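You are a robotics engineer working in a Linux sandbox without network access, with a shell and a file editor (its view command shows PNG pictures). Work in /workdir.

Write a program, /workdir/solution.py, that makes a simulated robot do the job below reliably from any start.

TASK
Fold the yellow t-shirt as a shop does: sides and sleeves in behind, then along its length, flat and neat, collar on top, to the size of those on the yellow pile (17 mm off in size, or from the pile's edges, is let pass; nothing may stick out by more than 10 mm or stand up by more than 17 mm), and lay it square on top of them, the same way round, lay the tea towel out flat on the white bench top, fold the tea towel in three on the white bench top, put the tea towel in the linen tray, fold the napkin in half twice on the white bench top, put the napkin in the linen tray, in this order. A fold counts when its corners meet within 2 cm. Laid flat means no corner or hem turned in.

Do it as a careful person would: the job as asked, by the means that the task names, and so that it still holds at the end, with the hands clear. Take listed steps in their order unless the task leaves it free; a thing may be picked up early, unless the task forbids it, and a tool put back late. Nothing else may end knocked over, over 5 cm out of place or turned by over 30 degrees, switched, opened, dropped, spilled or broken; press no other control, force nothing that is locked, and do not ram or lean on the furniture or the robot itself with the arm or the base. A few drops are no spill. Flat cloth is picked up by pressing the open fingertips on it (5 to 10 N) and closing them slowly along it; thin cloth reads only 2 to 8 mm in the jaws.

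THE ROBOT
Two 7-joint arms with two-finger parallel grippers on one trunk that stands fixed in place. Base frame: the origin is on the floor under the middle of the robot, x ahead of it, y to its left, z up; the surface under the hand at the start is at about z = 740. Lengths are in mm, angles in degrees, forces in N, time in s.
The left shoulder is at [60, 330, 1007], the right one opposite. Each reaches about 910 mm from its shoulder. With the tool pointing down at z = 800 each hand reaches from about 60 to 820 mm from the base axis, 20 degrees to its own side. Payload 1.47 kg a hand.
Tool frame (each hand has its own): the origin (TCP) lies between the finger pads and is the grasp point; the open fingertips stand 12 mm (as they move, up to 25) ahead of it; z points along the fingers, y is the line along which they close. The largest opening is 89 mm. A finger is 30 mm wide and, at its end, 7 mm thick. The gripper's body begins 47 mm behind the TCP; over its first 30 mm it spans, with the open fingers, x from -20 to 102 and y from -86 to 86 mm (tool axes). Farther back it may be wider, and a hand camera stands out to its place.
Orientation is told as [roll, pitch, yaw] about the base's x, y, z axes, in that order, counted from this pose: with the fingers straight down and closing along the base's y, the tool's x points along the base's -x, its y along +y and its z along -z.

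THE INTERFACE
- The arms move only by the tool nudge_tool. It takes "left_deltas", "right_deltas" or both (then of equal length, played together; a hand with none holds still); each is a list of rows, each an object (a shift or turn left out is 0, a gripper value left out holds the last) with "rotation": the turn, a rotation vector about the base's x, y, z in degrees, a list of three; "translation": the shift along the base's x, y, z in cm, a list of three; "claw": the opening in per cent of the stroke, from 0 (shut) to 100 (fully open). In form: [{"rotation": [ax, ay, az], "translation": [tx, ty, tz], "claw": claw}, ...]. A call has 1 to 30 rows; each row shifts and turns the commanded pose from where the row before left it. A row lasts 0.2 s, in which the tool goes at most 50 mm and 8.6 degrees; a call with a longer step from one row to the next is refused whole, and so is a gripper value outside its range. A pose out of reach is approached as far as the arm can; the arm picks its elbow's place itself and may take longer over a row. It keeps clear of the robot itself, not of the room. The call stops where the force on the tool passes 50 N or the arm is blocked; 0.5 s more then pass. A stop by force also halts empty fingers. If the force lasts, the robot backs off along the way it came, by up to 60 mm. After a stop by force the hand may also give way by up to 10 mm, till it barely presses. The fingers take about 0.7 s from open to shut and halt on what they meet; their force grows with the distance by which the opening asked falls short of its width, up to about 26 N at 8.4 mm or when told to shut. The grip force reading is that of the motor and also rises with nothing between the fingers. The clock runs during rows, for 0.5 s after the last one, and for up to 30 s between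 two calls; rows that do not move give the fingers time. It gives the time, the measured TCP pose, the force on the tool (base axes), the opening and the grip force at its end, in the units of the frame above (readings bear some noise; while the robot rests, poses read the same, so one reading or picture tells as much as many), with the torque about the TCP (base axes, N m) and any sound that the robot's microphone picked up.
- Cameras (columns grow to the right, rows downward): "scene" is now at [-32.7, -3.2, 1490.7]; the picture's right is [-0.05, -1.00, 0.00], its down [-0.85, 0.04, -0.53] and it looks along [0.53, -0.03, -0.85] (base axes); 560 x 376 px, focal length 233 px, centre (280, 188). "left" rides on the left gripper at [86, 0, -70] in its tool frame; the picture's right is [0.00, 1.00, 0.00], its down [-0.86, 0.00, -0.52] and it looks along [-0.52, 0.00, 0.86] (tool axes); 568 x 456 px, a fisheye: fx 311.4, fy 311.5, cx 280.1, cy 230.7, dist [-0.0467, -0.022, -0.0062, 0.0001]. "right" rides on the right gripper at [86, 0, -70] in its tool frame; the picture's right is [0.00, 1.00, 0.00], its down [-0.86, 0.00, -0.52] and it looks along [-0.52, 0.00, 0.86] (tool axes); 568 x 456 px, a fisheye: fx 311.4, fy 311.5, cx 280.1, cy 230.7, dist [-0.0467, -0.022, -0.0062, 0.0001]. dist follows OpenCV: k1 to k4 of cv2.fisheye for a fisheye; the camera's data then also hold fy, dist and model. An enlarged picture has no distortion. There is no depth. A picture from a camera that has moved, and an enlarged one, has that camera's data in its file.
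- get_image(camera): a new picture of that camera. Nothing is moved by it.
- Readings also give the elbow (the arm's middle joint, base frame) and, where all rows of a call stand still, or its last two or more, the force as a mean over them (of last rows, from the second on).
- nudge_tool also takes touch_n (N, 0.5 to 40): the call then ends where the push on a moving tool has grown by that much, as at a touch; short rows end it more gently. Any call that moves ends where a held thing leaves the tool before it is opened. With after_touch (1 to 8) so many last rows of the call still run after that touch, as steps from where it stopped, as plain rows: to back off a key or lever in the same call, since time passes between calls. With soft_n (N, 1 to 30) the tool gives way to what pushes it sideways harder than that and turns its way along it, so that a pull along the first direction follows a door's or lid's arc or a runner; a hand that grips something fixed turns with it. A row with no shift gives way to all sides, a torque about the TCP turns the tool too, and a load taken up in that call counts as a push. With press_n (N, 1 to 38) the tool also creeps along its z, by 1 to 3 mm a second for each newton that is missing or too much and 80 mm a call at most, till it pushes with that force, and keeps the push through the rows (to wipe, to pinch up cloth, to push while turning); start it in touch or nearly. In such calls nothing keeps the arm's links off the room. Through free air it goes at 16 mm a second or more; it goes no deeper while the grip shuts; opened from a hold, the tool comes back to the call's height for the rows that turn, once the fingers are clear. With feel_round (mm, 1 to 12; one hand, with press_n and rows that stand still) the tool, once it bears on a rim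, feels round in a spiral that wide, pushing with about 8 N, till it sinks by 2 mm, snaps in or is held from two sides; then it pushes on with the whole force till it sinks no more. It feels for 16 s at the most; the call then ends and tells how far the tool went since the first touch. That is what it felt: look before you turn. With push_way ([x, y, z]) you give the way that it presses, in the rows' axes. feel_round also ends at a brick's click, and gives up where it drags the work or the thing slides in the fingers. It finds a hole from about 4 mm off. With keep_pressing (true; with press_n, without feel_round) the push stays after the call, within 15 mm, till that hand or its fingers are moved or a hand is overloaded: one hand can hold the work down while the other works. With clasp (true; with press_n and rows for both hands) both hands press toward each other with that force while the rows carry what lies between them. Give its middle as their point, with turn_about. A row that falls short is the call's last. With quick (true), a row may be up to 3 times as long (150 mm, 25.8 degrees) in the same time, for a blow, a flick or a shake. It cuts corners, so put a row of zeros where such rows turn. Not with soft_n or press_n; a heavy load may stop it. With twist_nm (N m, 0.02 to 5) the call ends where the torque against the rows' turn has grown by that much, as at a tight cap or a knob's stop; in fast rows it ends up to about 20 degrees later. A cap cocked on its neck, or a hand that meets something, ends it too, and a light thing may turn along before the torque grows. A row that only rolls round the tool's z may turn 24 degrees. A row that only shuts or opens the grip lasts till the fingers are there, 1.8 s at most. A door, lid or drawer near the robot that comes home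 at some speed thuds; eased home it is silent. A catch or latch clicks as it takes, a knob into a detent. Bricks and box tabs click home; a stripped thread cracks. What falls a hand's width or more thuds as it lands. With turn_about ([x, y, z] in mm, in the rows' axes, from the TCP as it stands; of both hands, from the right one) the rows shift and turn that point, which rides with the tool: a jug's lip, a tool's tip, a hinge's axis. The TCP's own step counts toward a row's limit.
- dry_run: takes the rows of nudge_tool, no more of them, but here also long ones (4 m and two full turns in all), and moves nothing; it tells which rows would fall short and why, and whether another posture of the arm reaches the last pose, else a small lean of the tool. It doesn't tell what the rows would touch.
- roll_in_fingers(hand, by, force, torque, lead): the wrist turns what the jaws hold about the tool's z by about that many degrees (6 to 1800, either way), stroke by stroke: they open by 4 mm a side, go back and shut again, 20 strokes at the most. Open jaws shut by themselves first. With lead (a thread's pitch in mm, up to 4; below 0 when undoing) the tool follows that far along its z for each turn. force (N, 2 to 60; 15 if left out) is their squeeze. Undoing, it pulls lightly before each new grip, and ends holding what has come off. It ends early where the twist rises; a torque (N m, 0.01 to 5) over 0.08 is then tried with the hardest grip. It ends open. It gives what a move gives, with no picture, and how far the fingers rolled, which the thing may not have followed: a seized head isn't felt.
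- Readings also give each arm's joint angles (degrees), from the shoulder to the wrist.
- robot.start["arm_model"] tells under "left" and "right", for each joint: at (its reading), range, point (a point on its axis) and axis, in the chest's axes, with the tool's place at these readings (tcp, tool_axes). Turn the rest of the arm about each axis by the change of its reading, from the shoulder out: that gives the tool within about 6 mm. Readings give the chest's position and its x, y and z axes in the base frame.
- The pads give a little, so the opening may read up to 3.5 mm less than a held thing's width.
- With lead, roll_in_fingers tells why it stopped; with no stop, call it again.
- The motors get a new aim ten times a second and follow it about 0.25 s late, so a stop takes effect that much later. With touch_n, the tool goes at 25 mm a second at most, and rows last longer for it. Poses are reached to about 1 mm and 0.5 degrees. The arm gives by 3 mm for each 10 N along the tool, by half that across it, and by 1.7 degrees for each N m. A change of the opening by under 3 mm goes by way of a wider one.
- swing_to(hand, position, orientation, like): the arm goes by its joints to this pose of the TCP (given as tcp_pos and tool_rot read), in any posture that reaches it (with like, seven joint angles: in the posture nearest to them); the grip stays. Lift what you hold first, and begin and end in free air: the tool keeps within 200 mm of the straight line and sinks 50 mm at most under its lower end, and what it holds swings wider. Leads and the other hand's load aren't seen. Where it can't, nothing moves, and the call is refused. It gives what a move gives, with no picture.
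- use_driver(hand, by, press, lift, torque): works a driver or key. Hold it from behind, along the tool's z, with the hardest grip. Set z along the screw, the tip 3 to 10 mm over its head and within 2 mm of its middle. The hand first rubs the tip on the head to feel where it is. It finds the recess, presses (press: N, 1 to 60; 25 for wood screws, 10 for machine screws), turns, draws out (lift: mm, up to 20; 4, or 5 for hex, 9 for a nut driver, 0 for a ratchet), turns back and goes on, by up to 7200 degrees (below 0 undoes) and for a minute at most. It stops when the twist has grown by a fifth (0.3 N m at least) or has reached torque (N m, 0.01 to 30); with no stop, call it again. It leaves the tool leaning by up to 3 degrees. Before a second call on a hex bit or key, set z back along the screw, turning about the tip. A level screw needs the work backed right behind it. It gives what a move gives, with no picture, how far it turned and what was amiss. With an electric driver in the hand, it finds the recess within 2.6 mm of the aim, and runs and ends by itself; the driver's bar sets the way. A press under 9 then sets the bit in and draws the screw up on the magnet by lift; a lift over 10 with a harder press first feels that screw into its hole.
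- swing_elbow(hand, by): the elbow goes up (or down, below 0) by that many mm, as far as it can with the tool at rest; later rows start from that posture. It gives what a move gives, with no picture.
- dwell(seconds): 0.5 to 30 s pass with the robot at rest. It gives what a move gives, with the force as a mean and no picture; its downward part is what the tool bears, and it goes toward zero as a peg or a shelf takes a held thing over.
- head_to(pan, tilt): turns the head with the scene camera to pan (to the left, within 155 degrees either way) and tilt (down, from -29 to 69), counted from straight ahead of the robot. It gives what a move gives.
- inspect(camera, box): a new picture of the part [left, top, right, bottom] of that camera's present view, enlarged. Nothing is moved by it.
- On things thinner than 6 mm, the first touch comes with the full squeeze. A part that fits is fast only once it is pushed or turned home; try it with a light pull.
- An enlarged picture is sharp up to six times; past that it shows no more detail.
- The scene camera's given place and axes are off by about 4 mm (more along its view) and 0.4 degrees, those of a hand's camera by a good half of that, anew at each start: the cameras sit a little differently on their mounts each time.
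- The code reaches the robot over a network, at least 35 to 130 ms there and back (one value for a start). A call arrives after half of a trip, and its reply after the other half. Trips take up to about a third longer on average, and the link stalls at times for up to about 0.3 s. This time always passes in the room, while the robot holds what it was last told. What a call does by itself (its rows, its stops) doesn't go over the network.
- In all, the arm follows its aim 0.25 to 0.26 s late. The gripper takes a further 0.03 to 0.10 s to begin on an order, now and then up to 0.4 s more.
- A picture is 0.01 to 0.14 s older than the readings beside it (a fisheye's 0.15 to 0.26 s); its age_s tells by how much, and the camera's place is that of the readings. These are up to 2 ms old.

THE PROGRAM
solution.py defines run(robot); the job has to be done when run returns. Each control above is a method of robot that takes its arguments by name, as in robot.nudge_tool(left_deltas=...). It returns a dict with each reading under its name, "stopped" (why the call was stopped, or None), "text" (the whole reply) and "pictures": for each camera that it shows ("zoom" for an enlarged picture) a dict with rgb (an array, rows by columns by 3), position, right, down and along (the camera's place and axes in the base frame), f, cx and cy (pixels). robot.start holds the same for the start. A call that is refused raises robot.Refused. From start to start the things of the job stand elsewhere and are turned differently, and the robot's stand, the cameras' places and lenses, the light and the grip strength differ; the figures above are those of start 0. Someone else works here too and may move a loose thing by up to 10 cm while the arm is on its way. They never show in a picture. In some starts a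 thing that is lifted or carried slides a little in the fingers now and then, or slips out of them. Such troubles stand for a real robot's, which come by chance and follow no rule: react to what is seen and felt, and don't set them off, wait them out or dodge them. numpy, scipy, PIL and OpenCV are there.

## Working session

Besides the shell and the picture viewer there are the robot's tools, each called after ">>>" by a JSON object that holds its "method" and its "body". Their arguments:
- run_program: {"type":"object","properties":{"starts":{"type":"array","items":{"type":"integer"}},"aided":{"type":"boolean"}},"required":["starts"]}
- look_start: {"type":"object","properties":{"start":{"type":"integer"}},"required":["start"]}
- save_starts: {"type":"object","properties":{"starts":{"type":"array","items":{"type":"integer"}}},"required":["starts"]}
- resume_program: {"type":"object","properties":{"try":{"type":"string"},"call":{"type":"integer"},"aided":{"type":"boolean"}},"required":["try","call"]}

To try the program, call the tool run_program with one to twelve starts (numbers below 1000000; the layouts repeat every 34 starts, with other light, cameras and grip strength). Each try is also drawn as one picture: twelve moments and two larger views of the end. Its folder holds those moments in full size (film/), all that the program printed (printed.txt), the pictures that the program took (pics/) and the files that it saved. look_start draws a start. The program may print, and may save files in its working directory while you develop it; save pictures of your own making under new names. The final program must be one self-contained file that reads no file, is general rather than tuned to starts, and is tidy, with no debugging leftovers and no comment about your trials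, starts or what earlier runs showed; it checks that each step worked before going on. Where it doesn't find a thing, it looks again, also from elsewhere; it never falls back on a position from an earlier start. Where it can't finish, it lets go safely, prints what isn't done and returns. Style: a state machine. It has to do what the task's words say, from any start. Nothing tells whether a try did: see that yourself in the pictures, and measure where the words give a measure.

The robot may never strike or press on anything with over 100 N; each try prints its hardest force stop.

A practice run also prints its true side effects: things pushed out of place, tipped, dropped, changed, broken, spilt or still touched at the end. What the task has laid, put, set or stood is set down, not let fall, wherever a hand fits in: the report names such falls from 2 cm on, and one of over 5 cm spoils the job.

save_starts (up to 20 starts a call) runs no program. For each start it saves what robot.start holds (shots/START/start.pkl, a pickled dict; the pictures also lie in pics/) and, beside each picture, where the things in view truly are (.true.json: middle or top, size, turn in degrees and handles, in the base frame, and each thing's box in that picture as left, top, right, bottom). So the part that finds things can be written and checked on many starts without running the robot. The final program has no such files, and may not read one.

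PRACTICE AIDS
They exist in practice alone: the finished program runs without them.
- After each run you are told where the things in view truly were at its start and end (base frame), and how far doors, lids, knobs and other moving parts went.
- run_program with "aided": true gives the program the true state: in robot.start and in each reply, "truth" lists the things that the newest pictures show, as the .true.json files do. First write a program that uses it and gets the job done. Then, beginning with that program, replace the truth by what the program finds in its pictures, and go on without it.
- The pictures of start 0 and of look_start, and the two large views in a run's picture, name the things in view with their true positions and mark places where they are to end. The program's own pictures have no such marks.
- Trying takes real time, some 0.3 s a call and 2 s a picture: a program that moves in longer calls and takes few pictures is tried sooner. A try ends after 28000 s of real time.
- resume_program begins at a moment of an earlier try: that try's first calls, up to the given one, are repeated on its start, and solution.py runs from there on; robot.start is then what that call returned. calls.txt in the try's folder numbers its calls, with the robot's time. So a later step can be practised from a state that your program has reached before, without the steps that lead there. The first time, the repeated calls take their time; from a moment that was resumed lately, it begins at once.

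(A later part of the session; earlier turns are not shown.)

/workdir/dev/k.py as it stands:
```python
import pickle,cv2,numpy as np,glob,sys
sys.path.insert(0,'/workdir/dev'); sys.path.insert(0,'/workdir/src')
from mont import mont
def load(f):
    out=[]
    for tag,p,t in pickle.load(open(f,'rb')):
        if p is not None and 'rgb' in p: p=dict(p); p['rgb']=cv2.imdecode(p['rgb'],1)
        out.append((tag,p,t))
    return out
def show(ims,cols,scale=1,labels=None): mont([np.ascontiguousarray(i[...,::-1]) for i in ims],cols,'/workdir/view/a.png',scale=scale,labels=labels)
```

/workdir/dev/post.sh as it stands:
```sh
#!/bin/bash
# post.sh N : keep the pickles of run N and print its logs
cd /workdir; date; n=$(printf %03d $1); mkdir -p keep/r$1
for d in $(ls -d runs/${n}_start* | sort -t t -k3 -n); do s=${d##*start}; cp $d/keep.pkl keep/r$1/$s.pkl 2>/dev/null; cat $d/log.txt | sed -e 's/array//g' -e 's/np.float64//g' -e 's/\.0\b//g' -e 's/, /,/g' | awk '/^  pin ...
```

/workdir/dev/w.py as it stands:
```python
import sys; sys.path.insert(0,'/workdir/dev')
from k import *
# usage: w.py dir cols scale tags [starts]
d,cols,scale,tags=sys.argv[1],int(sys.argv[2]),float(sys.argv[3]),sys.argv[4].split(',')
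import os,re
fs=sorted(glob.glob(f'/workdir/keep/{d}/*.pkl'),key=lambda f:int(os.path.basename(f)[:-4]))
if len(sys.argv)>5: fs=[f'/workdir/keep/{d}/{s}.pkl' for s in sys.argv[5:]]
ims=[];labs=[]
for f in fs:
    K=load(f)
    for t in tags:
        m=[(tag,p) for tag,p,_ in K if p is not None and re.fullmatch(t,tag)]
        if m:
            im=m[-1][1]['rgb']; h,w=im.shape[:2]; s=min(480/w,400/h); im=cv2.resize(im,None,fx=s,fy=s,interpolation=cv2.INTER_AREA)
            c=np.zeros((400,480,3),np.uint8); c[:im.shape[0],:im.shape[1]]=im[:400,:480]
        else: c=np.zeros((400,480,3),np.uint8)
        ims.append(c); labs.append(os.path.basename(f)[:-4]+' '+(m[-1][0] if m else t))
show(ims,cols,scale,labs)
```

>>> {"method": "run_program", "body": {"starts": [0,1,2,3,4,5,6,7,9,11,12,31], "aided": true}}

```text
start 0: the program ran to its end; ended at 192 s after 103 calls; force stops 0; side effects: ew pile was pushed out of place; picture: runs/023_start0/film.png
truly, at the start (base frame, mm): yellow t-shirt middle [456.0, 120.0, 742.0], its own corners (two of the hem, then the upper outer ends) [[225.0, 287.0, 742.0], [225.0, -46.0, 742.0], [571.0, -132.0, 743.0], [571.0, 372.0, 743.0]], the middle of its top edge [659.0, 120.0, 742.0], 100% lying open; tea towel middle [357.0, 483.0, 758.0], its own corners [[300.0, 550.0, 741.0], [388.0, 618.0, 752.0], [407.0, 367.0, 741.0], [280.0, 355.0, 741.0]], 28% lying open; white bench top top [565.0, 120.0, 740.0], turned 90.0 degrees; tray top [602.0, 702.0, 745.0], turned -95.0 degrees; napkin middle [387.0, -344.0, 740.0], its own corners [[219.0, -254.0, 740.0], [298.0, -513.0, 740.0], [555.0, -432.0, 740.0], [478.0, -177.0, 740.0]], 100% lying open; linen tray middle [602.0, 702.0, 755.0], turned -95.0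 degrees; folded yellow t-shirt middle [632.0, -317.0, 771.0], turned -88.0 degrees; folded yellow t-shirt middle [637.0, -310.0, 750.0], turned -91.0 degrees
truly, at the end (base frame, mm): yellow t-shirt middle [616.0, -279.0, 793.0], its own corners (two of the hem, then the upper outer ends) [[689.0, -205.0, 789.0], [695.0, -305.0, 791.0], [680.0, -266.0, 794.0], [680.0, -244.0, 793.0]], the middle of its top edge [728.0, -289.0, 783.0], 29% lying open; tea towel middle [357.0, 483.0, 758.0], its own corners [[300.0, 550.0, 741.0], [388.0, 618.0, 752.0], [407.0, 367.0, 741.0], [280.0, 355.0, 741.0]], 28% lying open; white bench top top [565.0, 120.0, 740.0], turned 90.0 degrees; tray top [602.0, 702.0, 745.0], turned -95.0 degrees; napkin middle [434.0, -311.0, 744.0], its own corners [[247.0, -279.0, 740.0], [419.0, -487.0, 740.0], [594.0, -357.0, 751.0], [478.0, -141.0, 752.0]], 88% lying open; folded yellow t-shirt middle [642.0, -250.0, 771.0], turned -81.0 degrees; folded yellow t-shirt middle [646.0, -242.0, 751.0], turned -84.0 degrees; linen tray middle [602.0, 702.0, 755.0], turned -95.0 degrees

start 1: the program ran to its end; ended at 186 s after 103 calls; force stops 0; side effects: ew pile was pushed out of place; picture: runs/023_start1/film.png
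truly, at the start (base frame, mm): yellow t-shirt middle [456.0, -30.0, 742.0], its own corners (two of the hem, then the upper outer ends) [[225.0, 137.0, 742.0], [225.0, -196.0, 742.0], [571.0, -282.0, 743.0], [571.0, 223.0, 743.0]], the middle of its top edge [659.0, -30.0, 742.0], 100% lying open; tea towel middle [357.0, 333.0, 758.0], its own corners [[300.0, 400.0, 741.0], [387.0, 468.0, 752.0], [407.0, 217.0, 741.0], [280.0, 205.0, 741.0]], 28% lying open; white bench top top [565.0, -30.0, 740.0], turned 90.0 degrees; tray top [652.0, 369.0, 745.0], turned -4.0 degrees; napkin middle [384.0, -475.0, 740.0], its own corners [[239.0, -351.0, 740.0], [260.0, -620.0, 740.0], [529.0, -599.0, 740.0], [508.0, -330.0, 740.0]], 100% lying open; linen tray middle [652.0, 369.0, 755.0], turned -4.0 degrees
truly, at the end (base frame, mm): yellow t-shirt middle [738.0, -305.0, 780.0], its own corners (two of the hem, then the upper outer ends) [[789.0, -222.0, 779.0], [813.0, -289.0, 756.0], [800.0, -272.0, 779.0], [787.0, -285.0, 780.0]], the middle of its top edge [810.0, -257.0, 746.0], 27% lying open; tea towel middle [357.0, 333.0, 758.0], its own corners [[300.0, 400.0, 741.0], [387.0, 468.0, 752.0], [407.0, 217.0, 741.0], [280.0, 205.0, 741.0]], 28% lying open; white bench top top [565.0, -30.0, 740.0], turned 90.0 degrees; tray top [652.0, 369.0, 745.0], turned -4.0 degrees; napkin middle [384.0, -475.0, 740.0], its own corners [[239.0, -351.0, 740.0], [260.0, -620.0, 740.0], [529.0, -599.0, 740.0], [508.0, -330.0, 740.0]], 100% lying open; folded yellow t-shirt middle [661.0, -252.0, 771.0], turned -84.0 degrees; folded yellow t-shirt middle [663.0, -244.0, 750.0], turned -87.0 degrees; linen tray middle [652.0, 369.0, 755.0], turned -4.0 degrees

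start 2: the program ran to its end; ended at 181 s after 103 calls; force stops 0; side effects: ew pile was pushed out of place; picture: runs/023_start2/film.png
truly, at the start (base frame, mm): yellow t-shirt middle [456.0, 70.0, 742.0], its own corners (two of the hem, then the upper outer ends) [[224.0, 237.0, 742.0], [225.0, -96.0, 742.0], [571.0, -182.0, 743.0], [571.0, 323.0, 743.0]], the middle of its top edge [659.0, 70.0, 742.0], 100% lying open; tea towel middle [357.0, 433.0, 758.0], its own corners [[300.0, 500.0, 741.0], [387.0, 568.0, 752.0], [407.0, 317.0, 741.0], [280.0, 305.0, 741.0]], 28% lying open; white bench top top [565.0, 70.0, 740.0], turned 90.0 degrees; tray top [704.0, 574.0, 745.0], turned -97.0 degrees; napkin middle [363.0, -372.0, 740.0], its own corners [[196.0, -280.0, 740.0], [271.0, -539.0, 740.0], [530.0, -464.0, 740.0], [455.0, -205.0, 740.0]], 100% lying open; linen tray middle [704.0, 574.0, 755.0], turned -97.0 degrees; folded yellow t-shirt middle [754.0, -271.0, 771.0], turned -101.0 degrees; folded yellow t-shirt middle [761.0, -266.0, 750.0], turned -104.0 degrees
truly, at the end (base frame, mm): yellow t-shirt middle [733.0, -257.0, 787.0], its own corners (two of the hem, then the upper outer ends) [[806.0, -209.0, 746.0], [780.0, -298.0, 746.0], [797.0, -225.0, 793.0], [767.0, -265.0, 784.0]], the middle of its top edge [800.0, -273.0, 742.0], 25% lying open; tea towel middle [357.0, 433.0, 758.0], its own corners [[300.0, 500.0, 741.0], [387.0, 568.0, 752.0], [407.0, 317.0, 741.0], [280.0, 305.0, 741.0]], 28% lying open; white bench top top [565.0, 70.0, 740.0], turned 90.0 degrees; tray top [704.0, 574.0, 745.0], turned -97.0 degrees; napkin middle [363.0, -372.0, 740.0], its own corners [[196.0, -280.0, 740.0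], [271.0, -539.0, 740.0], [530.0, -464.0, 740.0], [455.0, -205.0, 740.0]], 100% lying open; folded yellow t-shirt middle [663.0, -204.0, 771.0], turned -102.0 degrees; folded yellow t-shirt middle [668.0, -198.0, 750.0], turned -104.0 degrees; linen tray middle [704.0, 574.0, 755.0], turned -97.0 degrees

start 3: the program ran to its end; ended at 198 s after 105 calls; force stops 0; side effects: ew pile was pushed out of place; picture: runs/023_start3/film.png
truly, at the start (base frame, mm): yellow t-shirt middle [456.0, 20.0, 742.0], its own corners (two of the hem, then the upper outer ends) [[224.0, 187.0, 742.0], [225.0, -146.0, 742.0], [571.0, -232.0, 743.0], [571.0, 273.0, 743.0]], the middle of its top edge [659.0, 20.0, 742.0], 100% lying open; tea towel middle [357.0, 383.0, 758.0], its own corners [[300.0, 450.0, 741.0], [387.0, 518.0, 752.0], [407.0, 267.0, 741.0], [280.0, 255.0, 741.0]], 28% lying open; white bench top top [565.0, 20.0, 740.0], turned 90.0 degrees; tray top [746.0, 478.0, 745.0], turned 84.0 degrees; napkin middle [367.0, -411.0, 740.0], its own corners [[239.0, -269.0, 740.0], [226.0, -539.0, 740.0], [495.0, -552.0, 740.0], [509.0, -283.0, 740.0]], 100% lying open; folded yellow t-shirt middle [645.0, -354.0, 771.0], turned -90.0 degrees; folded yellow t-shirt middle [651.0, -348.0, 750.0], turned -93.0 degrees
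truly, at the end (base frame, mm): yellow t-shirt middle [597.0, -291.0, 794.0], its own corners (two of the hem, then the upper outer ends) [[692.0, -248.0, 786.0], [667.0, -356.0, 791.0], [657.0, -299.0, 794.0], [668.0, -286.0, 788.0]], the middle of its top edge [711.0, -309.0, 783.0], 30% lying open; tea towel middle [357.0, 383.0, 758.0], its own corners [[300.0, 450.0, 741.0], [387.0, 518.0, 752.0], [407.0, 267.0, 741.0], [280.0, 255.0, 741.0]], 28% lying open; white bench top top [565.0, 20.0, 740.0], turned 90.0 degrees; tray top [746.0, 478.0, 745.0], turned 84.0 degrees; napkin middle [353.0, -430.0, 740.0], its own corners [[249.0, -269.0, 740.0], [194.0, -534.0, 740.0], [458.0, -589.0, 740.0], [494.0, -352.0, 740.0]], 100% lying open; folded yellow t-shirt middle [609.0, -290.0, 771.0], turned -95.0 degrees; folded yellow t-shirt middle [607.0, -284.0, 750.0], turned -98.0 degrees; linen tray middle [746.0, 478.0, 755.0], turned 84.0 degrees

start 4: the program ran to its end; ended at 186 s after 103 calls; force stops 0; side effects: ew pile was pushed out of place; picture: runs/023_start4/film.png
truly, at the start (base frame, mm): yellow t-shirt middle [506.0, -30.0, 742.0], its own corners (two of the hem, then the upper outer ends) [[275.0, 137.0, 742.0], [275.0, -196.0, 742.0], [621.0, -282.0, 743.0], [621.0, 223.0, 743.0]], the middle of its top edge [709.0, -30.0, 742.0], 100% lying open; tea towel middle [407.0, 333.0, 758.0], its own corners [[350.0, 400.0, 741.0], [437.0, 468.0, 752.0], [457.0, 217.0, 741.0], [330.0, 205.0, 741.0]], 28% lying open; white bench top top [615.0, -30.0, 740.0], turned 90.0 degrees; tray top [683.0, 450.0, 745.0], turned -74.0 degrees; napkin middle [413.0, -451.0, 740.0], its own corners [[283.0, -311.0, 740.0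], [273.0, -581.0, 740.0], [543.0, -591.0, 740.0], [553.0, -321.0, 740.0]], 100% lying open; folded yellow t-shirt middle [828.0, -337.0, 771.0], turned -99.0 degrees; folded yellow t-shirt middle [834.0, -332.0, 750.0], turned -101.0 degrees
truly, at the end (base frame, mm): yellow t-shirt middle [783.0, -302.0, 765.0], its own corners (two of the hem, then the upper outer ends) [[794.0, -239.0, 742.0], [840.0, -329.0, 750.0], [845.0, -286.0, 749.0], [817.0, -279.0, 749.0]], the middle of its top edge [843.0, -303.0, 742.0], 20% lying open; tea towel middle [407.0, 333.0, 758.0], its own corners [[350.0, 400.0, 741.0], [437.0, 468.0, 752.0], [457.0, 217.0, 741.0], [330.0, 205.0, 741.0]], 28% lying open; white bench top top [615.0, -30.0, 740.0], turned 90.0 degrees; tray top [683.0, 450.0, 745.0], turned -74.0 degrees; napkin middle [413.0, -451.0, 740.0], its own corners [[283.0, -311.0, 740.0], [273.0, -581.0, 740.0], [543.0, -591.0, 740.0], [553.0, -321.0, 740.0]], 100% lying open; folded yellow t-shirt middle [631.0, -209.0, 771.0], turned -90.0 degrees; folded yellow t-shirt middle [635.0, -203.0, 750.0], turned -93.0 degrees; linen tray middle [683.0, 450.0, 755.0], turned -74.0 degrees

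start 5: the program ran to its end; ended at 196 s after 103 calls; force stops 0; side effects: ew pile was pushed out of place; picture: runs/023_start5/film.png
truly, at the start (base frame, mm): yellow t-shirt middle [456.0, 20.0, 742.0], its own corners (two of the hem, then the upper outer ends) [[224.0, 187.0, 742.0], [225.0, -146.0, 742.0], [571.0, -232.0, 743.0], [571.0, 273.0, 743.0]], the middle of its top edge [659.0, 20.0, 742.0], 100% lying open; tea towel middle [357.0, 383.0, 758.0], its own corners [[300.0, 450.0, 741.0], [387.0, 518.0, 752.0], [407.0, 267.0, 741.0], [280.0, 255.0, 741.0]], 28% lying open; white bench top top [565.0, 20.0, 740.0], turned 90.0 degrees; tray top [640.0, 499.0, 745.0], turned 96.0 degrees; napkin middle [375.0, -413.0, 740.0], its own corners [[243.0, -275.0, 740.0], [238.0, -545.0, 740.0], [508.0, -550.0, 740.0], [513.0, -280.0, 740.0]], 100% lying open; linen tray middle [640.0, 499.0, 755.0], turned 96.0 degrees; folded yellow t-shirt middle [794.0, -233.0, 771.0], turned -95.0 degrees
truly, at the end (base frame, mm): yellow t-shirt middle [757.0, -213.0, 786.0], its own corners (two of the hem, then the upper outer ends) [[805.0, -150.0, 742.0], [801.0, -267.0, 743.0], [814.0, -203.0, 775.0], [801.0, -223.0, 776.0]], the middle of its top edge [840.0, -200.0, 742.0], 25% lying open; tea towel middle [357.0, 383.0, 758.0], its own corners [[300.0, 450.0, 741.0], [387.0, 518.0, 752.0], [407.0, 267.0, 741.0], [280.0, 255.0, 741.0]], 28% lying open; white bench top top [565.0, 20.0, 740.0], turned 90.0 degrees; tray top [640.0, 499.0, 745.0], turned 96.0 degrees; napkin middle [375.0, -413.0, 740.0], its own corners [[243.0, -275.0, 740.0], [238.0, -545.0, 740.0], [508.0, -550.0, 740.0], [513.0, -280.0, 740.0]], 100%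 lying open; folded yellow t-shirt middle [669.0, -196.0, 771.0], turned -87.0 degrees; folded yellow t-shirt middle [672.0, -189.0, 750.0], turned -90.0 degrees; linen tray middle [640.0, 499.0, 755.0], turned 96.0 degrees

start 6: the program ran to its end; ended at 192 s after 103 calls; force stops 0; side effects: ew pile was pushed out of place; picture: runs/023_start6/film.png
truly, at the start (base frame, mm): yellow t-shirt middle [506.0, -30.0, 742.0], its own corners (two of the hem, then the upper outer ends) [[275.0, 137.0, 742.0], [275.0, -196.0, 742.0], [621.0, -282.0, 743.0], [621.0, 223.0, 743.0]], the middle of its top edge [709.0, -30.0, 742.0], 100% lying open; tea towel middle [407.0, 333.0, 758.0], its own corners [[350.0, 400.0, 741.0], [437.0, 468.0, 752.0], [457.0, 217.0, 741.0], [330.0, 205.0, 741.0]], 28% lying open; white bench top top [615.0, -30.0, 740.0], turned 90.0 degrees; tray top [765.0, 442.0, 745.0], turned 61.0 degrees; napkin middle [425.0, -462.0, 740.0], its own corners [[277.0, -341.0, 740.0], [305.0, -610.0, 740.0], [573.0, -582.0, 740.0], [546.0, -314.0, 740.0]], 100% lying open
truly, at the end (base frame, mm): yellow t-shirt middle [768.0, -377.0, 761.0], its own corners (two of the hem, then the upper outer ends) [[828.0, -309.0, 750.0], [854.0, -385.0, 766.0], [832.0, -368.0, 766.0], [809.0, -369.0, 759.0]], the middle of its top edge [873.0, -354.0, 751.0], 21% lying open; tea towel middle [407.0, 333.0, 758.0], its own corners [[350.0, 400.0, 741.0], [437.0, 468.0, 752.0], [457.0, 217.0, 741.0], [330.0, 205.0, 741.0]], 28% lying open; white bench top top [615.0, -30.0, 740.0], turned 90.0 degrees; tray top [765.0, 442.0, 745.0], turned 61.0 degrees; napkin middle [425.0, -462.0, 740.0], its own corners [[277.0, -341.0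, 740.0], [305.0, -610.0, 740.0], [573.0, -582.0, 740.0], [546.0, -314.0, 740.0]], 100% lying open; folded yellow t-shirt middle [636.0, -228.0, 771.0], turned -90.0 degrees; folded yellow t-shirt middle [638.0, -220.0, 750.0], turned -92.0 degrees; linen tray middle [765.0, 442.0, 755.0], turned 61.0 degrees

start 7: the program ran to its end; ended at 189 s after 105 calls; force stops 0; side effects: ew pile was pushed out of place; picture: runs/023_start7/film.png
truly, at the start (base frame, mm): yellow t-shirt middle [456.0, 70.0, 742.0], its own corners (two of the hem, then the upper outer ends) [[225.0, 237.0, 742.0], [225.0, -96.0, 742.0], [571.0, -182.0, 743.0], [571.0, 322.0, 743.0]], the middle of its top edge [659.0, 70.0, 742.0], 100% lying open; tea towel middle [357.0, 433.0, 758.0], its own corners [[300.0, 500.0, 741.0], [388.0, 568.0, 752.0], [407.0, 317.0, 741.0], [280.0, 305.0, 741.0]], 28% lying open; white bench top top [565.0, 70.0, 740.0], turned 90.0 degrees; tray top [726.0, 598.0, 745.0], turned 84.0 degrees; napkin middle [359.0, -361.0, 740.0], its own corners [[248.0, -206.0, 740.0], [204.0, -472.0, 740.0], [470.0, -516.0, 740.0], [514.0, -250.0, 740.0]], 100% lying open
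truly, at the end (base frame, mm): yellow t-shirt middle [705.0, -289.0, 792.0], its own corners (two of the hem, then the upper outer ends) [[778.0, -234.0, 788.0], [791.0, -308.0, 788.0], [776.0, -268.0, 791.0], [769.0, -282.0, 787.0]], the middle of its top edge [823.0, -275.0, 783.0], 32% lying open; tea towel middle [357.0, 433.0, 758.0], its own corners [[300.0, 500.0, 741.0], [388.0, 568.0, 752.0], [407.0, 317.0, 741.0], [280.0, 305.0, 741.0]], 28% lying open; white bench top top [565.0, 70.0, 740.0], turned 90.0 degrees; tray top [726.0, 598.0, 745.0], turned 84.0 degrees; napkin middle [359.0, -361.0, 740.0], its own corners [[248.0, -206.0, 740.0], [204.0, -472.0, 740.0], [470.0, -516.0, 740.0], [514.0, -250.0, 740.0]], 100% lying open; folded yellow t-shirt middle [717.0, -286.0, 771.0], turned -80.0 degrees; folded yellow t-shirt middle [713.0, -282.0, 750.0], turned -83.0 degrees; linen tray middle [726.0, 598.0, 755.0], turned 84.0 degrees

start 9: the program ran to its end; ended at 186 s after 103 calls; force stops 0; side effects: ew pile was pushed out of place; picture: runs/023_start9/film.png
truly, at the start (base frame, mm): yellow t-shirt middle [456.0, 70.0, 742.0], its own corners (two of the hem, then the upper outer ends) [[224.0, 237.0, 742.0], [225.0, -96.0, 742.0], [571.0, -182.0, 743.0], [571.0, 323.0, 743.0]], the middle of its top edge [659.0, 70.0, 742.0], 100% lying open; tea towel middle [357.0, 433.0, 758.0], its own corners [[300.0, 500.0, 741.0], [387.0, 568.0, 752.0], [407.0, 317.0, 741.0], [280.0, 305.0, 741.0]], 28% lying open; white bench top top [565.0, 70.0, 740.0], turned 90.0 degrees; tray top [742.0, 691.0, 745.0], turned 101.0 degrees; napkin middle [345.0, -375.0, 740.0], its own corners [[186.0, -269.0, 740.0], [239.0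, -534.0, 740.0], [504.0, -481.0, 740.0], [451.0, -216.0, 740.0]], 100% lying open
truly, at the end (base frame, mm): yellow t-shirt middle [743.0, -273.0, 778.0], its own corners (two of the hem, then the upper outer ends) [[827.0, -263.0, 753.0], [754.0, -306.0, 741.0], [796.0, -291.0, 754.0], [775.0, -296.0, 760.0]], the middle of its top edge [800.0, -284.0, 741.0], 26% lying open; tea towel middle [357.0, 433.0, 758.0], its own corners [[300.0, 500.0, 741.0], [387.0, 568.0, 752.0], [407.0, 317.0, 741.0], [280.0, 305.0, 741.0]], 28% lying open; white bench top top [565.0, 70.0, 740.0], turned 90.0 degrees; tray top [742.0, 691.0, 745.0], turned 101.0 degrees; napkin middle [345.0, -375.0, 740.0], its own corners [[186.0, -269.0, 740.0], [239.0, -534.0, 740.0], [504.0, -481.0, 740.0], [451.0, -216.0, 740.0]], 100% lying open; folded yellow t-shirt middle [650.0, -195.0, 771.0], turned -105.0 degrees; folded yellow t-shirt middle [655.0, -189.0, 750.0], turned -108.0 degrees; linen tray middle [742.0, 691.0, 755.0], turned 101.0 degrees

start 11: the program ran to its end; ended at 204 s after 107 calls; force stops 0; side effects: ew pile was pushed out of place; picture: runs/023_start11/film.png
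truly, at the start (base frame, mm): yellow t-shirt middle [456.0, -30.0, 742.0], its own corners (two of the hem, then the upper outer ends) [[225.0, 137.0, 742.0], [225.0, -196.0, 742.0], [571.0, -282.0, 743.0], [571.0, 222.0, 743.0]], the middle of its top edge [659.0, -30.0, 742.0], 100% lying open; tea towel middle [357.0, 333.0, 758.0], its own corners [[300.0, 400.0, 741.0], [388.0, 468.0, 752.0], [407.0, 217.0, 741.0], [280.0, 205.0, 741.0]], 28% lying open; white bench top top [565.0, -30.0, 740.0], turned 90.0 degrees; tray top [565.0, 643.0, 745.0], turned -8.0 degrees; napkin middle [386.0, -473.0, 740.0], its own corners [[256.0, -333.0, 740.0], [246.0, -603.0, 740.0], [516.0, -613.0, 740.0], [526.0, -343.0, 740.0]], 100% lying open
truly, at the end (base frame, mm): yellow t-shirt middle [681.0, -346.0, 793.0], its own corners (two of the hem, then the upper outer ends) [[761.0, -299.0, 787.0], [754.0, -401.0, 796.0], [740.0, -330.0, 798.0], [744.0, -334.0, 787.0]], the middle of its top edge [796.0, -345.0, 783.0], 31% lying open; tea towel middle [357.0, 333.0, 758.0], its own corners [[300.0, 400.0, 741.0], [388.0, 468.0, 752.0], [407.0, 217.0, 741.0], [280.0, 205.0, 741.0]], 28% lying open; white bench top top [565.0, -30.0, 740.0], turned 90.0 degrees; tray top [565.0, 643.0, 745.0], turned -8.0 degrees; napkin middle [386.0, -473.0, 740.0], its own corners [[256.0, -333.0, 740.0], [246.0, -603.0, 740.0], [516.0, -613.0, 740.0], [526.0, -343.0, 740.0]], 100% lying open; folded yellow t-shirt middle [693.0, -349.0, 771.0], turned -87.0 degrees; folded yellow t-shirt middle [695.0, -339.0, 750.0], turned -89.0 degrees; linen tray middle [565.0, 643.0, 755.0], turned -8.0 degrees

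start 12: the program ran to its end; ended at 183 s after 103 calls; force stops 0; side effects: none; picture: runs/023_start12/film.png
truly, at the start (base frame, mm): yellow t-shirt middle [456.0, 70.0, 742.0], its own corners (two of the hem, then the upper outer ends) [[224.0, 237.0, 742.0], [225.0, -96.0, 742.0], [571.0, -182.0, 743.0], [571.0, 323.0, 743.0]], the middle of its top edge [659.0, 70.0, 742.0], 100% lying open; tea towel middle [357.0, 433.0, 758.0], its own corners [[300.0, 500.0, 741.0], [387.0, 568.0, 752.0], [407.0, 317.0, 741.0], [280.0, 305.0, 741.0]], 28% lying open; white bench top top [565.0, 70.0, 740.0], turned 90.0 degrees; tray top [727.0, 635.0, 745.0], turned -5.0 degrees; napkin middle [365.0, -383.0, 740.0], its own corners [[220.0, -259.0, 740.0], [241.0, -528.0, 740.0], [510.0, -507.0, 740.0], [489.0, -238.0, 740.0]], 100% lying open; folded yellow t-shirt middle [730.0, -322.0, 771.0], turned -56.0 degrees; linen tray middle [727.0, 635.0, 755.0], turned -5.0 degrees; folded yellow t-shirt middle [731.0, -314.0, 750.0], turned -59.0 degrees
truly, at the end (base frame, mm): yellow t-shirt middle [800.0, -279.0, 802.0], its own corners (two of the hem, then the upper outer ends) [[779.0, -222.0, 783.0], [827.0, -316.0, 783.0], [811.0, -247.0, 782.0], [809.0, -278.0, 787.0]], the middle of its top edge [867.0, -256.0, 742.0], 20% lying open; tea towel middle [357.0, 433.0, 758.0], its own corners [[300.0, 500.0, 741.0], [387.0, 568.0, 752.0], [407.0, 317.0, 741.0], [280.0, 305.0, 741.0]], 28% lying open; white bench top top [565.0, 70.0, 740.0], turned 90.0 degrees; tray top [727.0, 635.0, 745.0], turned -5.0 degrees; napkin middle [365.0, -383.0, 740.0], its own corners [[220.0, -259.0, 740.0], [241.0, -528.0, 740.0], [510.0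, -507.0, 740.0], [489.0, -238.0, 740.0]], 100% lying open; folded yellow t-shirt middle [729.0, -314.0, 771.0], turned -56.0 degrees; folded yellow t-shirt middle [731.0, -306.0, 750.0], turned -59.0 degrees; linen tray middle [727.0, 635.0, 755.0], turned -5.0 degrees

start 31: the program ran to its end; ended at 190 s after 103 calls; force stops 0; side effects: ew pile was pushed out of place; picture: runs/023_start31/film.png
truly, at the start (base frame, mm): yellow t-shirt middle [556.0, 70.0, 742.0], its own corners (two of the hem, then the upper outer ends) [[324.0, 237.0, 742.0], [325.0, -96.0, 742.0], [671.0, -182.0, 743.0], [671.0, 323.0, 743.0]], the middle of its top edge [759.0, 70.0, 742.0], 100% lying open; tea towel middle [457.0, 433.0, 758.0], its own corners [[400.0, 500.0, 741.0], [487.0, 568.0, 752.0], [507.0, 317.0, 741.0], [380.0, 305.0, 741.0]], 28% lying open; white bench top top [665.0, 70.0, 740.0], turned 90.0 degrees; tray top [713.0, 528.0, 745.0], turned -99.0 degrees; napkin middle [474.0, -366.0, 740.0], its own corners [[374.0, -203.0, 740.0], [311.0, -466.0, 740.0], [574.0, -529.0, 740.0], [637.0, -266.0, 740.0]], 100% lying open; linen tray middle [713.0, 528.0, 755.0], turned -99.0 degrees
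truly, at the end (base frame, mm): yellow t-shirt middle [817.0, -199.0, 771.0], its own corners (two of the hem, then the upper outer ends) [[838.0, -140.0, 742.0], [857.0, -213.0, 742.0], [862.0, -187.0, 745.0], [857.0, -175.0, 741.0]], the middle of its top edge [868.0, -192.0, 742.0], 23% lying open; tea towel middle [457.0, 433.0, 758.0], its own corners [[400.0, 500.0, 741.0], [487.0, 568.0, 752.0], [507.0, 317.0, 741.0], [380.0, 305.0, 741.0]], 28% lying open; white bench top top [665.0, 70.0, 740.0], turned 90.0 degrees; tray top [713.0, 528.0, 745.0], turned -99.0 degrees; napkin middle [474.0, -366.0, 740.0], its own corners [[374.0, -203.0, 740.0], [311.0, -466.0, 740.0], [574.0, -529.0, 740.0], [637.0, -266.0, 740.0]], 100% lying open; folded yellow t-shirt middle [692.0, -139.0, 771.0], turned -90.0 degrees; folded yellow t-shirt middle [696.0, -133.0, 750.0], turned -93.0 degrees; linen tray middle [713.0, 528.0, 755.0], turned -99.0 degrees
```

```bash
cd /workdir && dev/post.sh 23; python3 dev/w.py r23 6 0.66 'hang:sz,laid:rz,back:rz'
```

```text
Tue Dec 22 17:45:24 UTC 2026

L 0 {'BACK': 6} p(l3.6 r4)
 one [60/410] (446,113) -2.1deg 445x249 p(l5.3 r4)
 two [92/781] (444,137) -0.6deg 438x183 [([-89., 90.]),([-93., 92.]),([-93., 92.])]
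 route [(631,-315) 1.7deg 217x182,(631,-315) 1.7deg 217x182,(660,-160) 0.0deg 217x182,(660,-160) 0.0deg 217x182]
 parked [109/848] (662,-161) 0.3deg 220x181 [([663,-162,771],-1),([668,-156,751],-3)] p(l7.9 r8.3)
  laid [156/1220] pile (663,-161) -1.0deg 229x189 n 2 print ([7,-5],0.8)
      corners [[-116,93],[-110,-95],[98,-92],[84,105]] hem [[56,44],[50,-52]] neck [99,-2] top 37 z [22,14,11,6]
  patted [179/1300] pile (663,-161) -1.0deg 229x189 n 2 print ([6,-4],1.6)
      corners [[-117,92],[-112,-95],[98,-91],[83,105]] hem [[56,44],[50,-52]] neck [97,-2] top 34 z [15,13,11,8]
 home (631,-315) 1.7deg 217x182
  back [192/1461] pile (642,-250) 9.0deg 229x189 n 2 print ([-13,-59],-5.2)
      corners [[-114,72],[-132,-94],[70,-140],[46,94]] hem [[53,37],[44,-63]] neck [79,-52] top 36 z [23,3,-11,7]

L 1 {'BACK': 15,'FOLD_ROLL': 60} p(l4 r3.6)
 one [58/433] (452,-34) -2.5deg 445x250 p(l4 r4.8)
 two [92/812] (448,-8) -0.7deg 440x190 [([-89., 91.]),([-96., 97.]),([-96., 99.])]
 route [(772,-315) 23.1deg 221x181,(772,-315) 23.1deg 221x181,(645,-230) 5.0deg 221x181,(645,-230) 5.0deg 221x181]
 parked [108/847] (655,-247) 7.1deg 219x181 [([656,-249,771],6),([661,-243,750],3)] p(l7.3 r6.6)
  laid [152/1214] pile (656,-249) 6.0deg 229x189 n 2 print ([3,8],4.6)
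      corners [[-116,100],[-114,-88],[77,-114],[77,119]] hem [[81,47],[71,-33]] neck [98,13] top 31 z [11,17,-2,8]
  patted [172/1288] pile (656,-249) 6.0deg 229x189 n 2 print ([2,8],4.6)
      corners [[-117,100],[-114,-89],[77,-114],[77,119]] hem [[81,47],[71,-33]] neck [97,13] top 29 z [6,17,-1,8]
 home (772,-315) 23.1deg 221x181
  back [186/1437] pile (661,-252) 6.0deg 229x189 n 2 print ([99,-62],21.9)
      corners [[-50,-10],[6,-157],[196,-105],[103,70]] hem [[130,16],[147,-53]] neck [148,-21] top 37 z [15,-39,-40,23]

L 2 {'BACK': 10,'FOLD_DRAG': 8} p(l3.4 r3.6)
 one [57/419] (447,70) 0.1deg 440x250 p(l4.1 r3.9)
 two [84/754] (445,92) 0.9deg 437x178 [([-87., 90.]),([-90., 89.]),([-89., 91.])]
 route [(753,-271) -9.6deg 217x180,(753,-271) -9.6deg 217x180,(645,-190) -10.0deg 217x180,(645,-190) -10.0deg 217x180]
 parked [101/791] (658,-200) -11.6deg 216x180 [([660,-202,771],-12),([667,-198,750],-14)] p(l6.9 r8)
  laid [145/1113] pile (660,-202) -12.0deg 229x189 n 2 print ([7,-3],0.2)
      corners [[-117,-83],[88,-102],[91,96],[-118,90]] hem [[66,52],[58,-41]] neck [99,-4] top 35 z [23,3,6,12]
  patted [168/1183] pile (660,-202) -12.0deg 229x189 n 2 print ([5,-3],0.1)
      corners [[-117,-83],[88,-102],[90,96],[-119,92]] hem [[66,52],[58,-41]] neck [98,-5] top 35 z [23,4,6,5]
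  STOP [180/1343] patted nudge_tool stopped in row 3 (right hand): the held thing left the tool; the commanded pose is now the measured one
 home (753,-271) -9.6deg 217x180
  back [181/1351] pile (663,-204) -12.0deg 229x189 n 2 print ([107,-46],1.6)
      corners [[-19,-125],[182,-118],[163,63],[-19,48]] hem [[141,25],[134,-68]] neck [148,-39] top 31 z [12,-40,-24,10]

L 3 {'BACK': 0,'FOLD_ROLL': 35} p(l3.7 r4.1)
 one [60/378] (446,18) -1.0deg 444x250 p(l3.1 r4.1)
 two [89/760] (440,43) -0.1deg 437x180 [([-91., 90.]),([-90., 90.]),([-91., 91.])]
 route [(647,-354) 0.1deg 219x182,(647,-354) 0.1deg 219x182,(670,-179) -5.0deg 219x182,(570,-170) -5.0deg 219x182]
 parked [109/802] (570,-187) -4.7deg 219x183 [([568,-188,771],-5),([574,-183,750],-7)] p(l7 r8.3)
  laid [154/1129] pile (568,-188) -5.0deg 229x189 n 2 print ([10,-10],-1.9)
      corners [[-114,-89],[97,-95],[80,110],[-115,85]] hem [[77,51],[61,-59]] neck [101,-8] top 39 z [18,12,-1,13]
  patted [177/1201] pile (568,-188) -5.0deg 229x189 n 2 print ([9,-10],-0.7)
      corners [[-114,-89],[97,-94],[79,110],[-111,93]] hem [[77,51],[61,-59]] neck [100,-7] top 36 z [17,13,-1,6]
 home (611,-291) -4.7deg 219x183
  back [198/1306] pile (609,-290) -5.0deg 229x189 n 2 print ([11,-12],-1.3)
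      corners [[-113,-90],[98,-97],[83,109],[-108,92]] hem [[79,49],[64,-61]] neck [103,-10] top 36 z [17,12,5,7]

L 4 {'BACK': 20} p(l4 r3.2)
 one [59/472] (497,-3) -1.9deg 446x250 p(l3.1 r3.8)
 two [85/778] (494,21) -0.7deg 436x189 [([-87., 92.]),([-95., 95.]),([-95., 98.])]
 route [(827,-336) -8.2deg 221x184,(827,-336) -8.2deg 221x184,(665,-200) 0.0deg 221x184,(615,-200) 0.0deg 221x184]
 parked [105/818] (628,-208) 0.3deg 221x183 [([630,-209,771],-1),([636,-203,750],-3)] p(l7.1 r7.2)
  SHORT [139/1150] lay proached as far as the arm can: row 5 (row 5: the arm would meet the other arm; short by 10 mm and 4 degrees) right_tcp_pos: [475.9,-277.3,881.3] right_tool_rot: [-31.3,-0.1,90.4] right_ft_force: [-0.9,-0.2,0.1
  laid [148/1168] pile (630,-209) 0.0deg 229x189 n 2 print ([7,-3],-0.4)
      corners [[-118,89],[-113,-96],[93,-99],[80,113]] hem [[63,52],[63,-34]] neck [99,-1] top 33 z [13,19,8,-2]
  patted [170/1238] pile (630,-209) -1.0deg 229x189 n 2 print ([7,-2],1)
      corners [[-123,87],[-113,-97],[96,-96],[78,114]] hem [[62,53],[64,-33]] neck [99,1] top 33 z [5,19,9,-2]
 home (827,-336) -8.2deg 221x184
  back [186/1432] pile (631,-209) 0.0deg 229x189 n 2 print None
      corners [[85,-46],[60,-170],[241,-159],[239,13]] hem [[163,-30],[209,-120]] neck [212,-94] top 45 z [24,-37,-39,-36]

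L 5 {'BACK': 15,'FOLD_GRIP': 76} p(l4.8 r4)
 one [63/494] (447,16) -0.8deg 446x248 p(l5.5 r3.7)
 two [95/939] (442,37) -0.9deg 438x191 [([-91., 92.]),([-97., 96.]),([-91., 99.])]
 route [(793,-231) -3.9deg 215x178,(793,-231) -3.9deg 215x178,(645,-190) 5.0deg 215x178,(645,-190) 5.0deg 215x178]
 parked [111/978] (663,-192) 2.7deg 216x179 [([665,-195,771],2),([671,-189,750],0)] p(l8.3 r6.8)
  laid [159/1394] pile (664,-195) 2.0deg 229x189 n 2 print ([6,4],0.3)
      corners [[-114,100],[-114,-91],[97,-84],[85,115]] hem [[79,54],[50,-62]] neck [99,5] top 36 z [14,24,15,9]
  patted [182/1469] pile (665,-195) 2.0deg 229x189 n 2 print ([4,5],0.8)
      corners [[-116,100],[-116,-91],[95,-83],[83,115]] hem [[78,54],[49,-62]] neck [97,5] top 35 z [9,24,16,8]
 home (793,-231) -3.9deg 215x178
  back [196/1582] pile (669,-196) 3.0deg 229x189 n 2 print None
      corners [[7,58],[-8,-105],[178,-113],[164,93]] hem [[138,39],[128,-78]] neck [171,-13] top 42 z [23,25,-41,-25]

L 6 {'BACK': 25,'FOLD_SPEED': 70} p(l3.9 r3.8)
 one [59/459] (499,-4) -1.1deg 441x249 p(l3.4 r5.5)
 two [91/859] (494,17) -0.5deg 436x182 [([-85., 91.]),([-93., 91.]),([-90., 92.])]
 route [(810,-400) 9.3deg 220x182,(810,-400) 9.3deg 220x182,(665,-200) 0.0deg 220x182,(615,-200) 0.0deg 220x182]
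 parked [110/899] (624,-217) 0.3deg 220x182 [([626,-218,771],0),([632,-212,750],-3)] p(l7.6 r9.5)
  SHORT [144/1226] lay proached as far as the arm can: row 5 (row 5: the arm would meet the other arm; short by 10 mm and 4 degrees) right_tcp_pos: [471.4,-285.6,883] right_tool_rot: [-31.4,0.1,90.3] right_ft_force: [-0.2,-0.5,-0.2
  laid [153/1245] pile (626,-218) 0.0deg 229x189 n 2 print ([4,0],-0.8)
      corners [[-116,91],[-116,-92],[96,-88],[88,101]] hem [[78,58],[63,-29]] neck [99,0] top 38 z [12,25,11,8]
  patted [175/1320] pile (626,-218) 0.0deg 229x189 n 2 print ([3,0],0.3)
      corners [[-118,92],[-116,-92],[96,-87],[87,101]] hem [[78,59],[63,-29]] neck [97,1] top 37 z [6,24,11,9]
 home (810,-400) 9.3deg 220x182
  back [192/1541] pile (636,-228) 0.0deg 229x189 n 2 print None
      corners [[25,-118],[49,-199],[259,-188],[195,-46]] hem [[192,-81],[218,-157]] neck [237,-126] top 30 z [-12,-41,-40,-32]

L 7 {'BACK': 0,'FOLD_STRETCH': 8} p(l3.3 r3.6)
 one [57/438] (444,65) -1.3deg 443x251 p(l3.2 r4.2)
 two [83/776] (441,88) -0.3deg 435x187 [([-88., 92.]),([-95., 93.]),([-94., 95.])]
 route [(639,-356) 8.8deg 219x183,(639,-356) 8.8deg 219x183,(694,-171) 10.0deg 219x183,(645,-180) 10.0deg 219x183]
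 parked [101/819] (646,-196) 10.2deg 220x183 [([645,-195,771],10),([650,-188,750],7)] p(l7.2 r8.2)
  laid [148/1220] pile (645,-195) 10.0deg 229x189 n 2 print ([9,-7],-0.6)
      corners [[-119,91],[-114,-89],[97,-98],[81,110]] hem [[66,41],[66,-34]] neck [104,-7] top 31 z [17,21,8,-8]
  patted [169/1289] pile (646,-195) 10.0deg 229x189 n 2 print ([7,-7],-0.9)
      corners [[-120,91],[-115,-88],[96,-98],[80,109]] hem [[66,41],[65,-34]] neck [103,-7] top 29 z [10,21,9,-8]
 home (713,-286) 10.2deg 220x183
  back [189/1380] pile (717,-286) 10.0deg 229x189 n 2 print ([10,-7],-1.3)
      corners [[-117,92],[-112,-88],[99,-99],[85,108]] hem [[69,41],[69,-35]] neck [106,-8] top 31 z [10,21,9,-4]

L 9 {'BACK': 10,'FOLD_OPENING': 46} p(l3.6 r3.6)
 one [57/436] (447,67) -1.4deg 443x249 p(l5.3 r4.3)
 two [89/846] (446,88) -1.6deg 438x183 [([-87., 89.]),([-92., 92.]),([-93., 92.])]
 route [(766,-290) -23.0deg 218x182,(766,-290) -23.0deg 218x182,(630,-180) -15.0deg 218x182,(630,-180) -15.0deg 218x182]
 parked [106/880] (646,-191) -15.0deg 219x182 [([647,-192,771],-15),([654,-188,750],-18)] p(l7.9 r6.9)
  laid [151/1223] pile (646,-192) -15.0deg 229x189 n 2 print ([11,-1],1.9)
      corners [[-110,-91],[87,-113],[89,109],[-113,91]] hem [[78,42],[79,-42]] neck [106,2] top 32 z [10,-4,12,21]
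  patted [172/1295] pile (647,-192) -15.0deg 229x189 n 2 print ([9,-1],2)
      corners [[-111,-91],[86,-114],[87,109],[-114,90]] hem [[77,41],[78,-42]] neck [105,2] top 31 z [10,-3,11,17]
 home (766,-290) -23.0deg 218x182
  back [186/1465] pile (650,-195) -15.0deg 229x189 n 2 print ([138,-60],-9.2)
      corners [[-3,-123],[176,-156],[207,44],[30,47]] hem [[189,-20],[129,-80]] neck [168,-47] top 28 z [1,-36,-40,19]

L 11 {'BACK': 0,'FOLD_DRAG': 45} p(l5.1 r3.8)
 one [62/446] (448,-35) -0.3deg 443x247 p(l3.5 r5)
 two [95/882] (446,-15) 0.4deg 437x187 [([-85., 92.]),([-95., 93.]),([-92., 96.])]
 route [(689,-430) -1.4deg 221x183,(689,-430) -1.4deg 221x183,(680,-216) 5.0deg 221x183,(630,-220) 5.0deg 221x183]
 parked [114/926] (636,-248) 4.0deg 222x183 [([638,-247,771],3),([644,-241,750],0)] p(l8.1 r6.6)
  laid [160/1322] pile (638,-247) 3.0deg 229x189 n 2 print ([4,-2],0.6)
      corners [[-116,87],[-116,-94],[98,-87],[72,127]] hem [[66,48],[54,-54]] neck [99,0] top 37 z [14,10,20,-3]
  patted [184/1404] pile (638,-247) 3.0deg 229x189 n 2 print ([3,-2],1.1)
      corners [[-118,87],[-117,-95],[98,-86],[70,129]] hem [[66,48],[54,-54]] neck [97,1] top 33 z [6,9,20,-1]
 home (693,-344) 4.0deg 222x183
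  back [204/1497] pile (693,-349) 3.0deg 229x189 n 2 print ([8,-2],0)
      corners [[-114,88],[-114,-94],[101,-88],[90,98]] hem [[71,46],[58,-55]] neck [103,-1] top 34 z [9,9,20,-4]

L 12 {'BACK': 15,'FOLD_SPEED': 220} p(l3.5 r4.2)
 one [57/392] (445,66) -1.4deg 443x250 p(l3.1 r4.1)
 two [85/735] (443,92) -1.2deg 438x182 [([-92., 89.]),([-91., 91.]),([-94., 92.])]
 route [(730,-324) 33.7deg 217x180,(730,-324) 33.7deg 217x180,(630,-190) 20.0deg 217x180,(630,-190) 20.0deg 217x180]
 parked [103/776] (641,-210) 23.3deg 217x179 [([640,-209,771],22),([643,-201,750],20)] p(l6.7 r8.8)
  SHORT [135/1058] lay proached as far as the arm can: row 3 (row 3: the arm would meet the other arm; short by 24 mm and 1 degrees) right_tcp_pos: [720.7,-250.8,977.5] right_tool_rot: [-49.8,0,113.3] right_ft_force: [-0.7,1.2,0.4]
  SHORT [137/1085] lay proached as far as the arm can: row 1 (row 1: the arm would meet the other arm; short by 14 mm and 0 degrees) right_tcp_pos: [697.6,-260.3,953.9] right_tool_rot: [-49.8,0,113.3] right_ft_force: [-0.4,-0.2,0.1
  SHORT [138/1090] lay proached as far as the arm can: row 1 (row 1: the arm would meet the other arm; short by 12 mm and 0 degrees) right_tcp_pos: [676.4,-267.5,938.8] right_tool_rot: [-49.9,0,113.4] right_ft_force: [-0.1,0.9,0.4]
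  laid [148/1108] pile (640,-209) 22.0deg 229x189 n 2 print None
      corners [[29,85],[-12,-79],[144,-106],[147,85]] hem [[89,52],[78,-52]] neck [143,-26] top 80 z [24,10,-41,7]
  patted [169/1143] pile (640,-209) 22.0deg 229x189 n 2 print None
      corners [[29,85],[-12,-79],[144,-106],[147,85]] hem [[89,52],[78,-52]] neck [143,-26] top 80 z [24,10,-41,7]
 home (730,-324) 33.7deg 217x180
  back [183/1243] pile (729,-314) 34.0deg 229x189 n 2 print None
      corners [[32,82],[-8,-82],[154,-109],[151,81]] hem [[93,48],[80,-56]] neck [147,-29] top 80 z [24,10,-39,8]

L 31 {'BACK': 10,'FOLD_OPENING': 72,'FOLD_HANG': 174,'GRIP_BEHIND': 92} p(l4.1 r4.5)
 one [62/463] (545,67) -1.5deg 445x252 p(l4.8 r4.7)
 two [91/801] (541,90) -0.6deg 437x193 [([-86., 94.]),([-99., 98.]),([-97., 99.])]
 route [(880,-225) 3.7deg 221x184,(880,-225) 3.7deg 221x184,(725,-130) 0.0deg 221x184,(675,-130) 0.0deg 221x184]
 parked [111/843] (687,-137) 0.2deg 221x184 [([688,-138,771],0),([694,-132,750],-2)] p(l9 r8.6)
  laid [155/1191] pile (688,-138) 0.0deg 229x189 n 2 print ([0,0],2.3)
      corners [[-117,88],[-116,-87],[89,-101],[67,124]] hem [[75,49],[73,-39]] neck [97,6] top 36 z [15,12,19,0]
  patted [175/1258] pile (689,-138) 0.0deg 229x189 n 2 print ([0,-1],1.7)
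      corners [[-113,95],[-108,-95],[88,-101],[66,124]] hem [[74,49],[72,-39]] neck [96,5] top 33 z [13,3,19,0]
 home (880,-225) 3.7deg 221x184
  back [190/1415] pile (692,-139) 0.0deg 229x189 n 2 print None
      corners [[68,27],[21,-140],[213,-136],[218,41]] hem [[146,-1],[165,-74]] neck [176,-53] top 38 z [15,-18,-33,-36]
```

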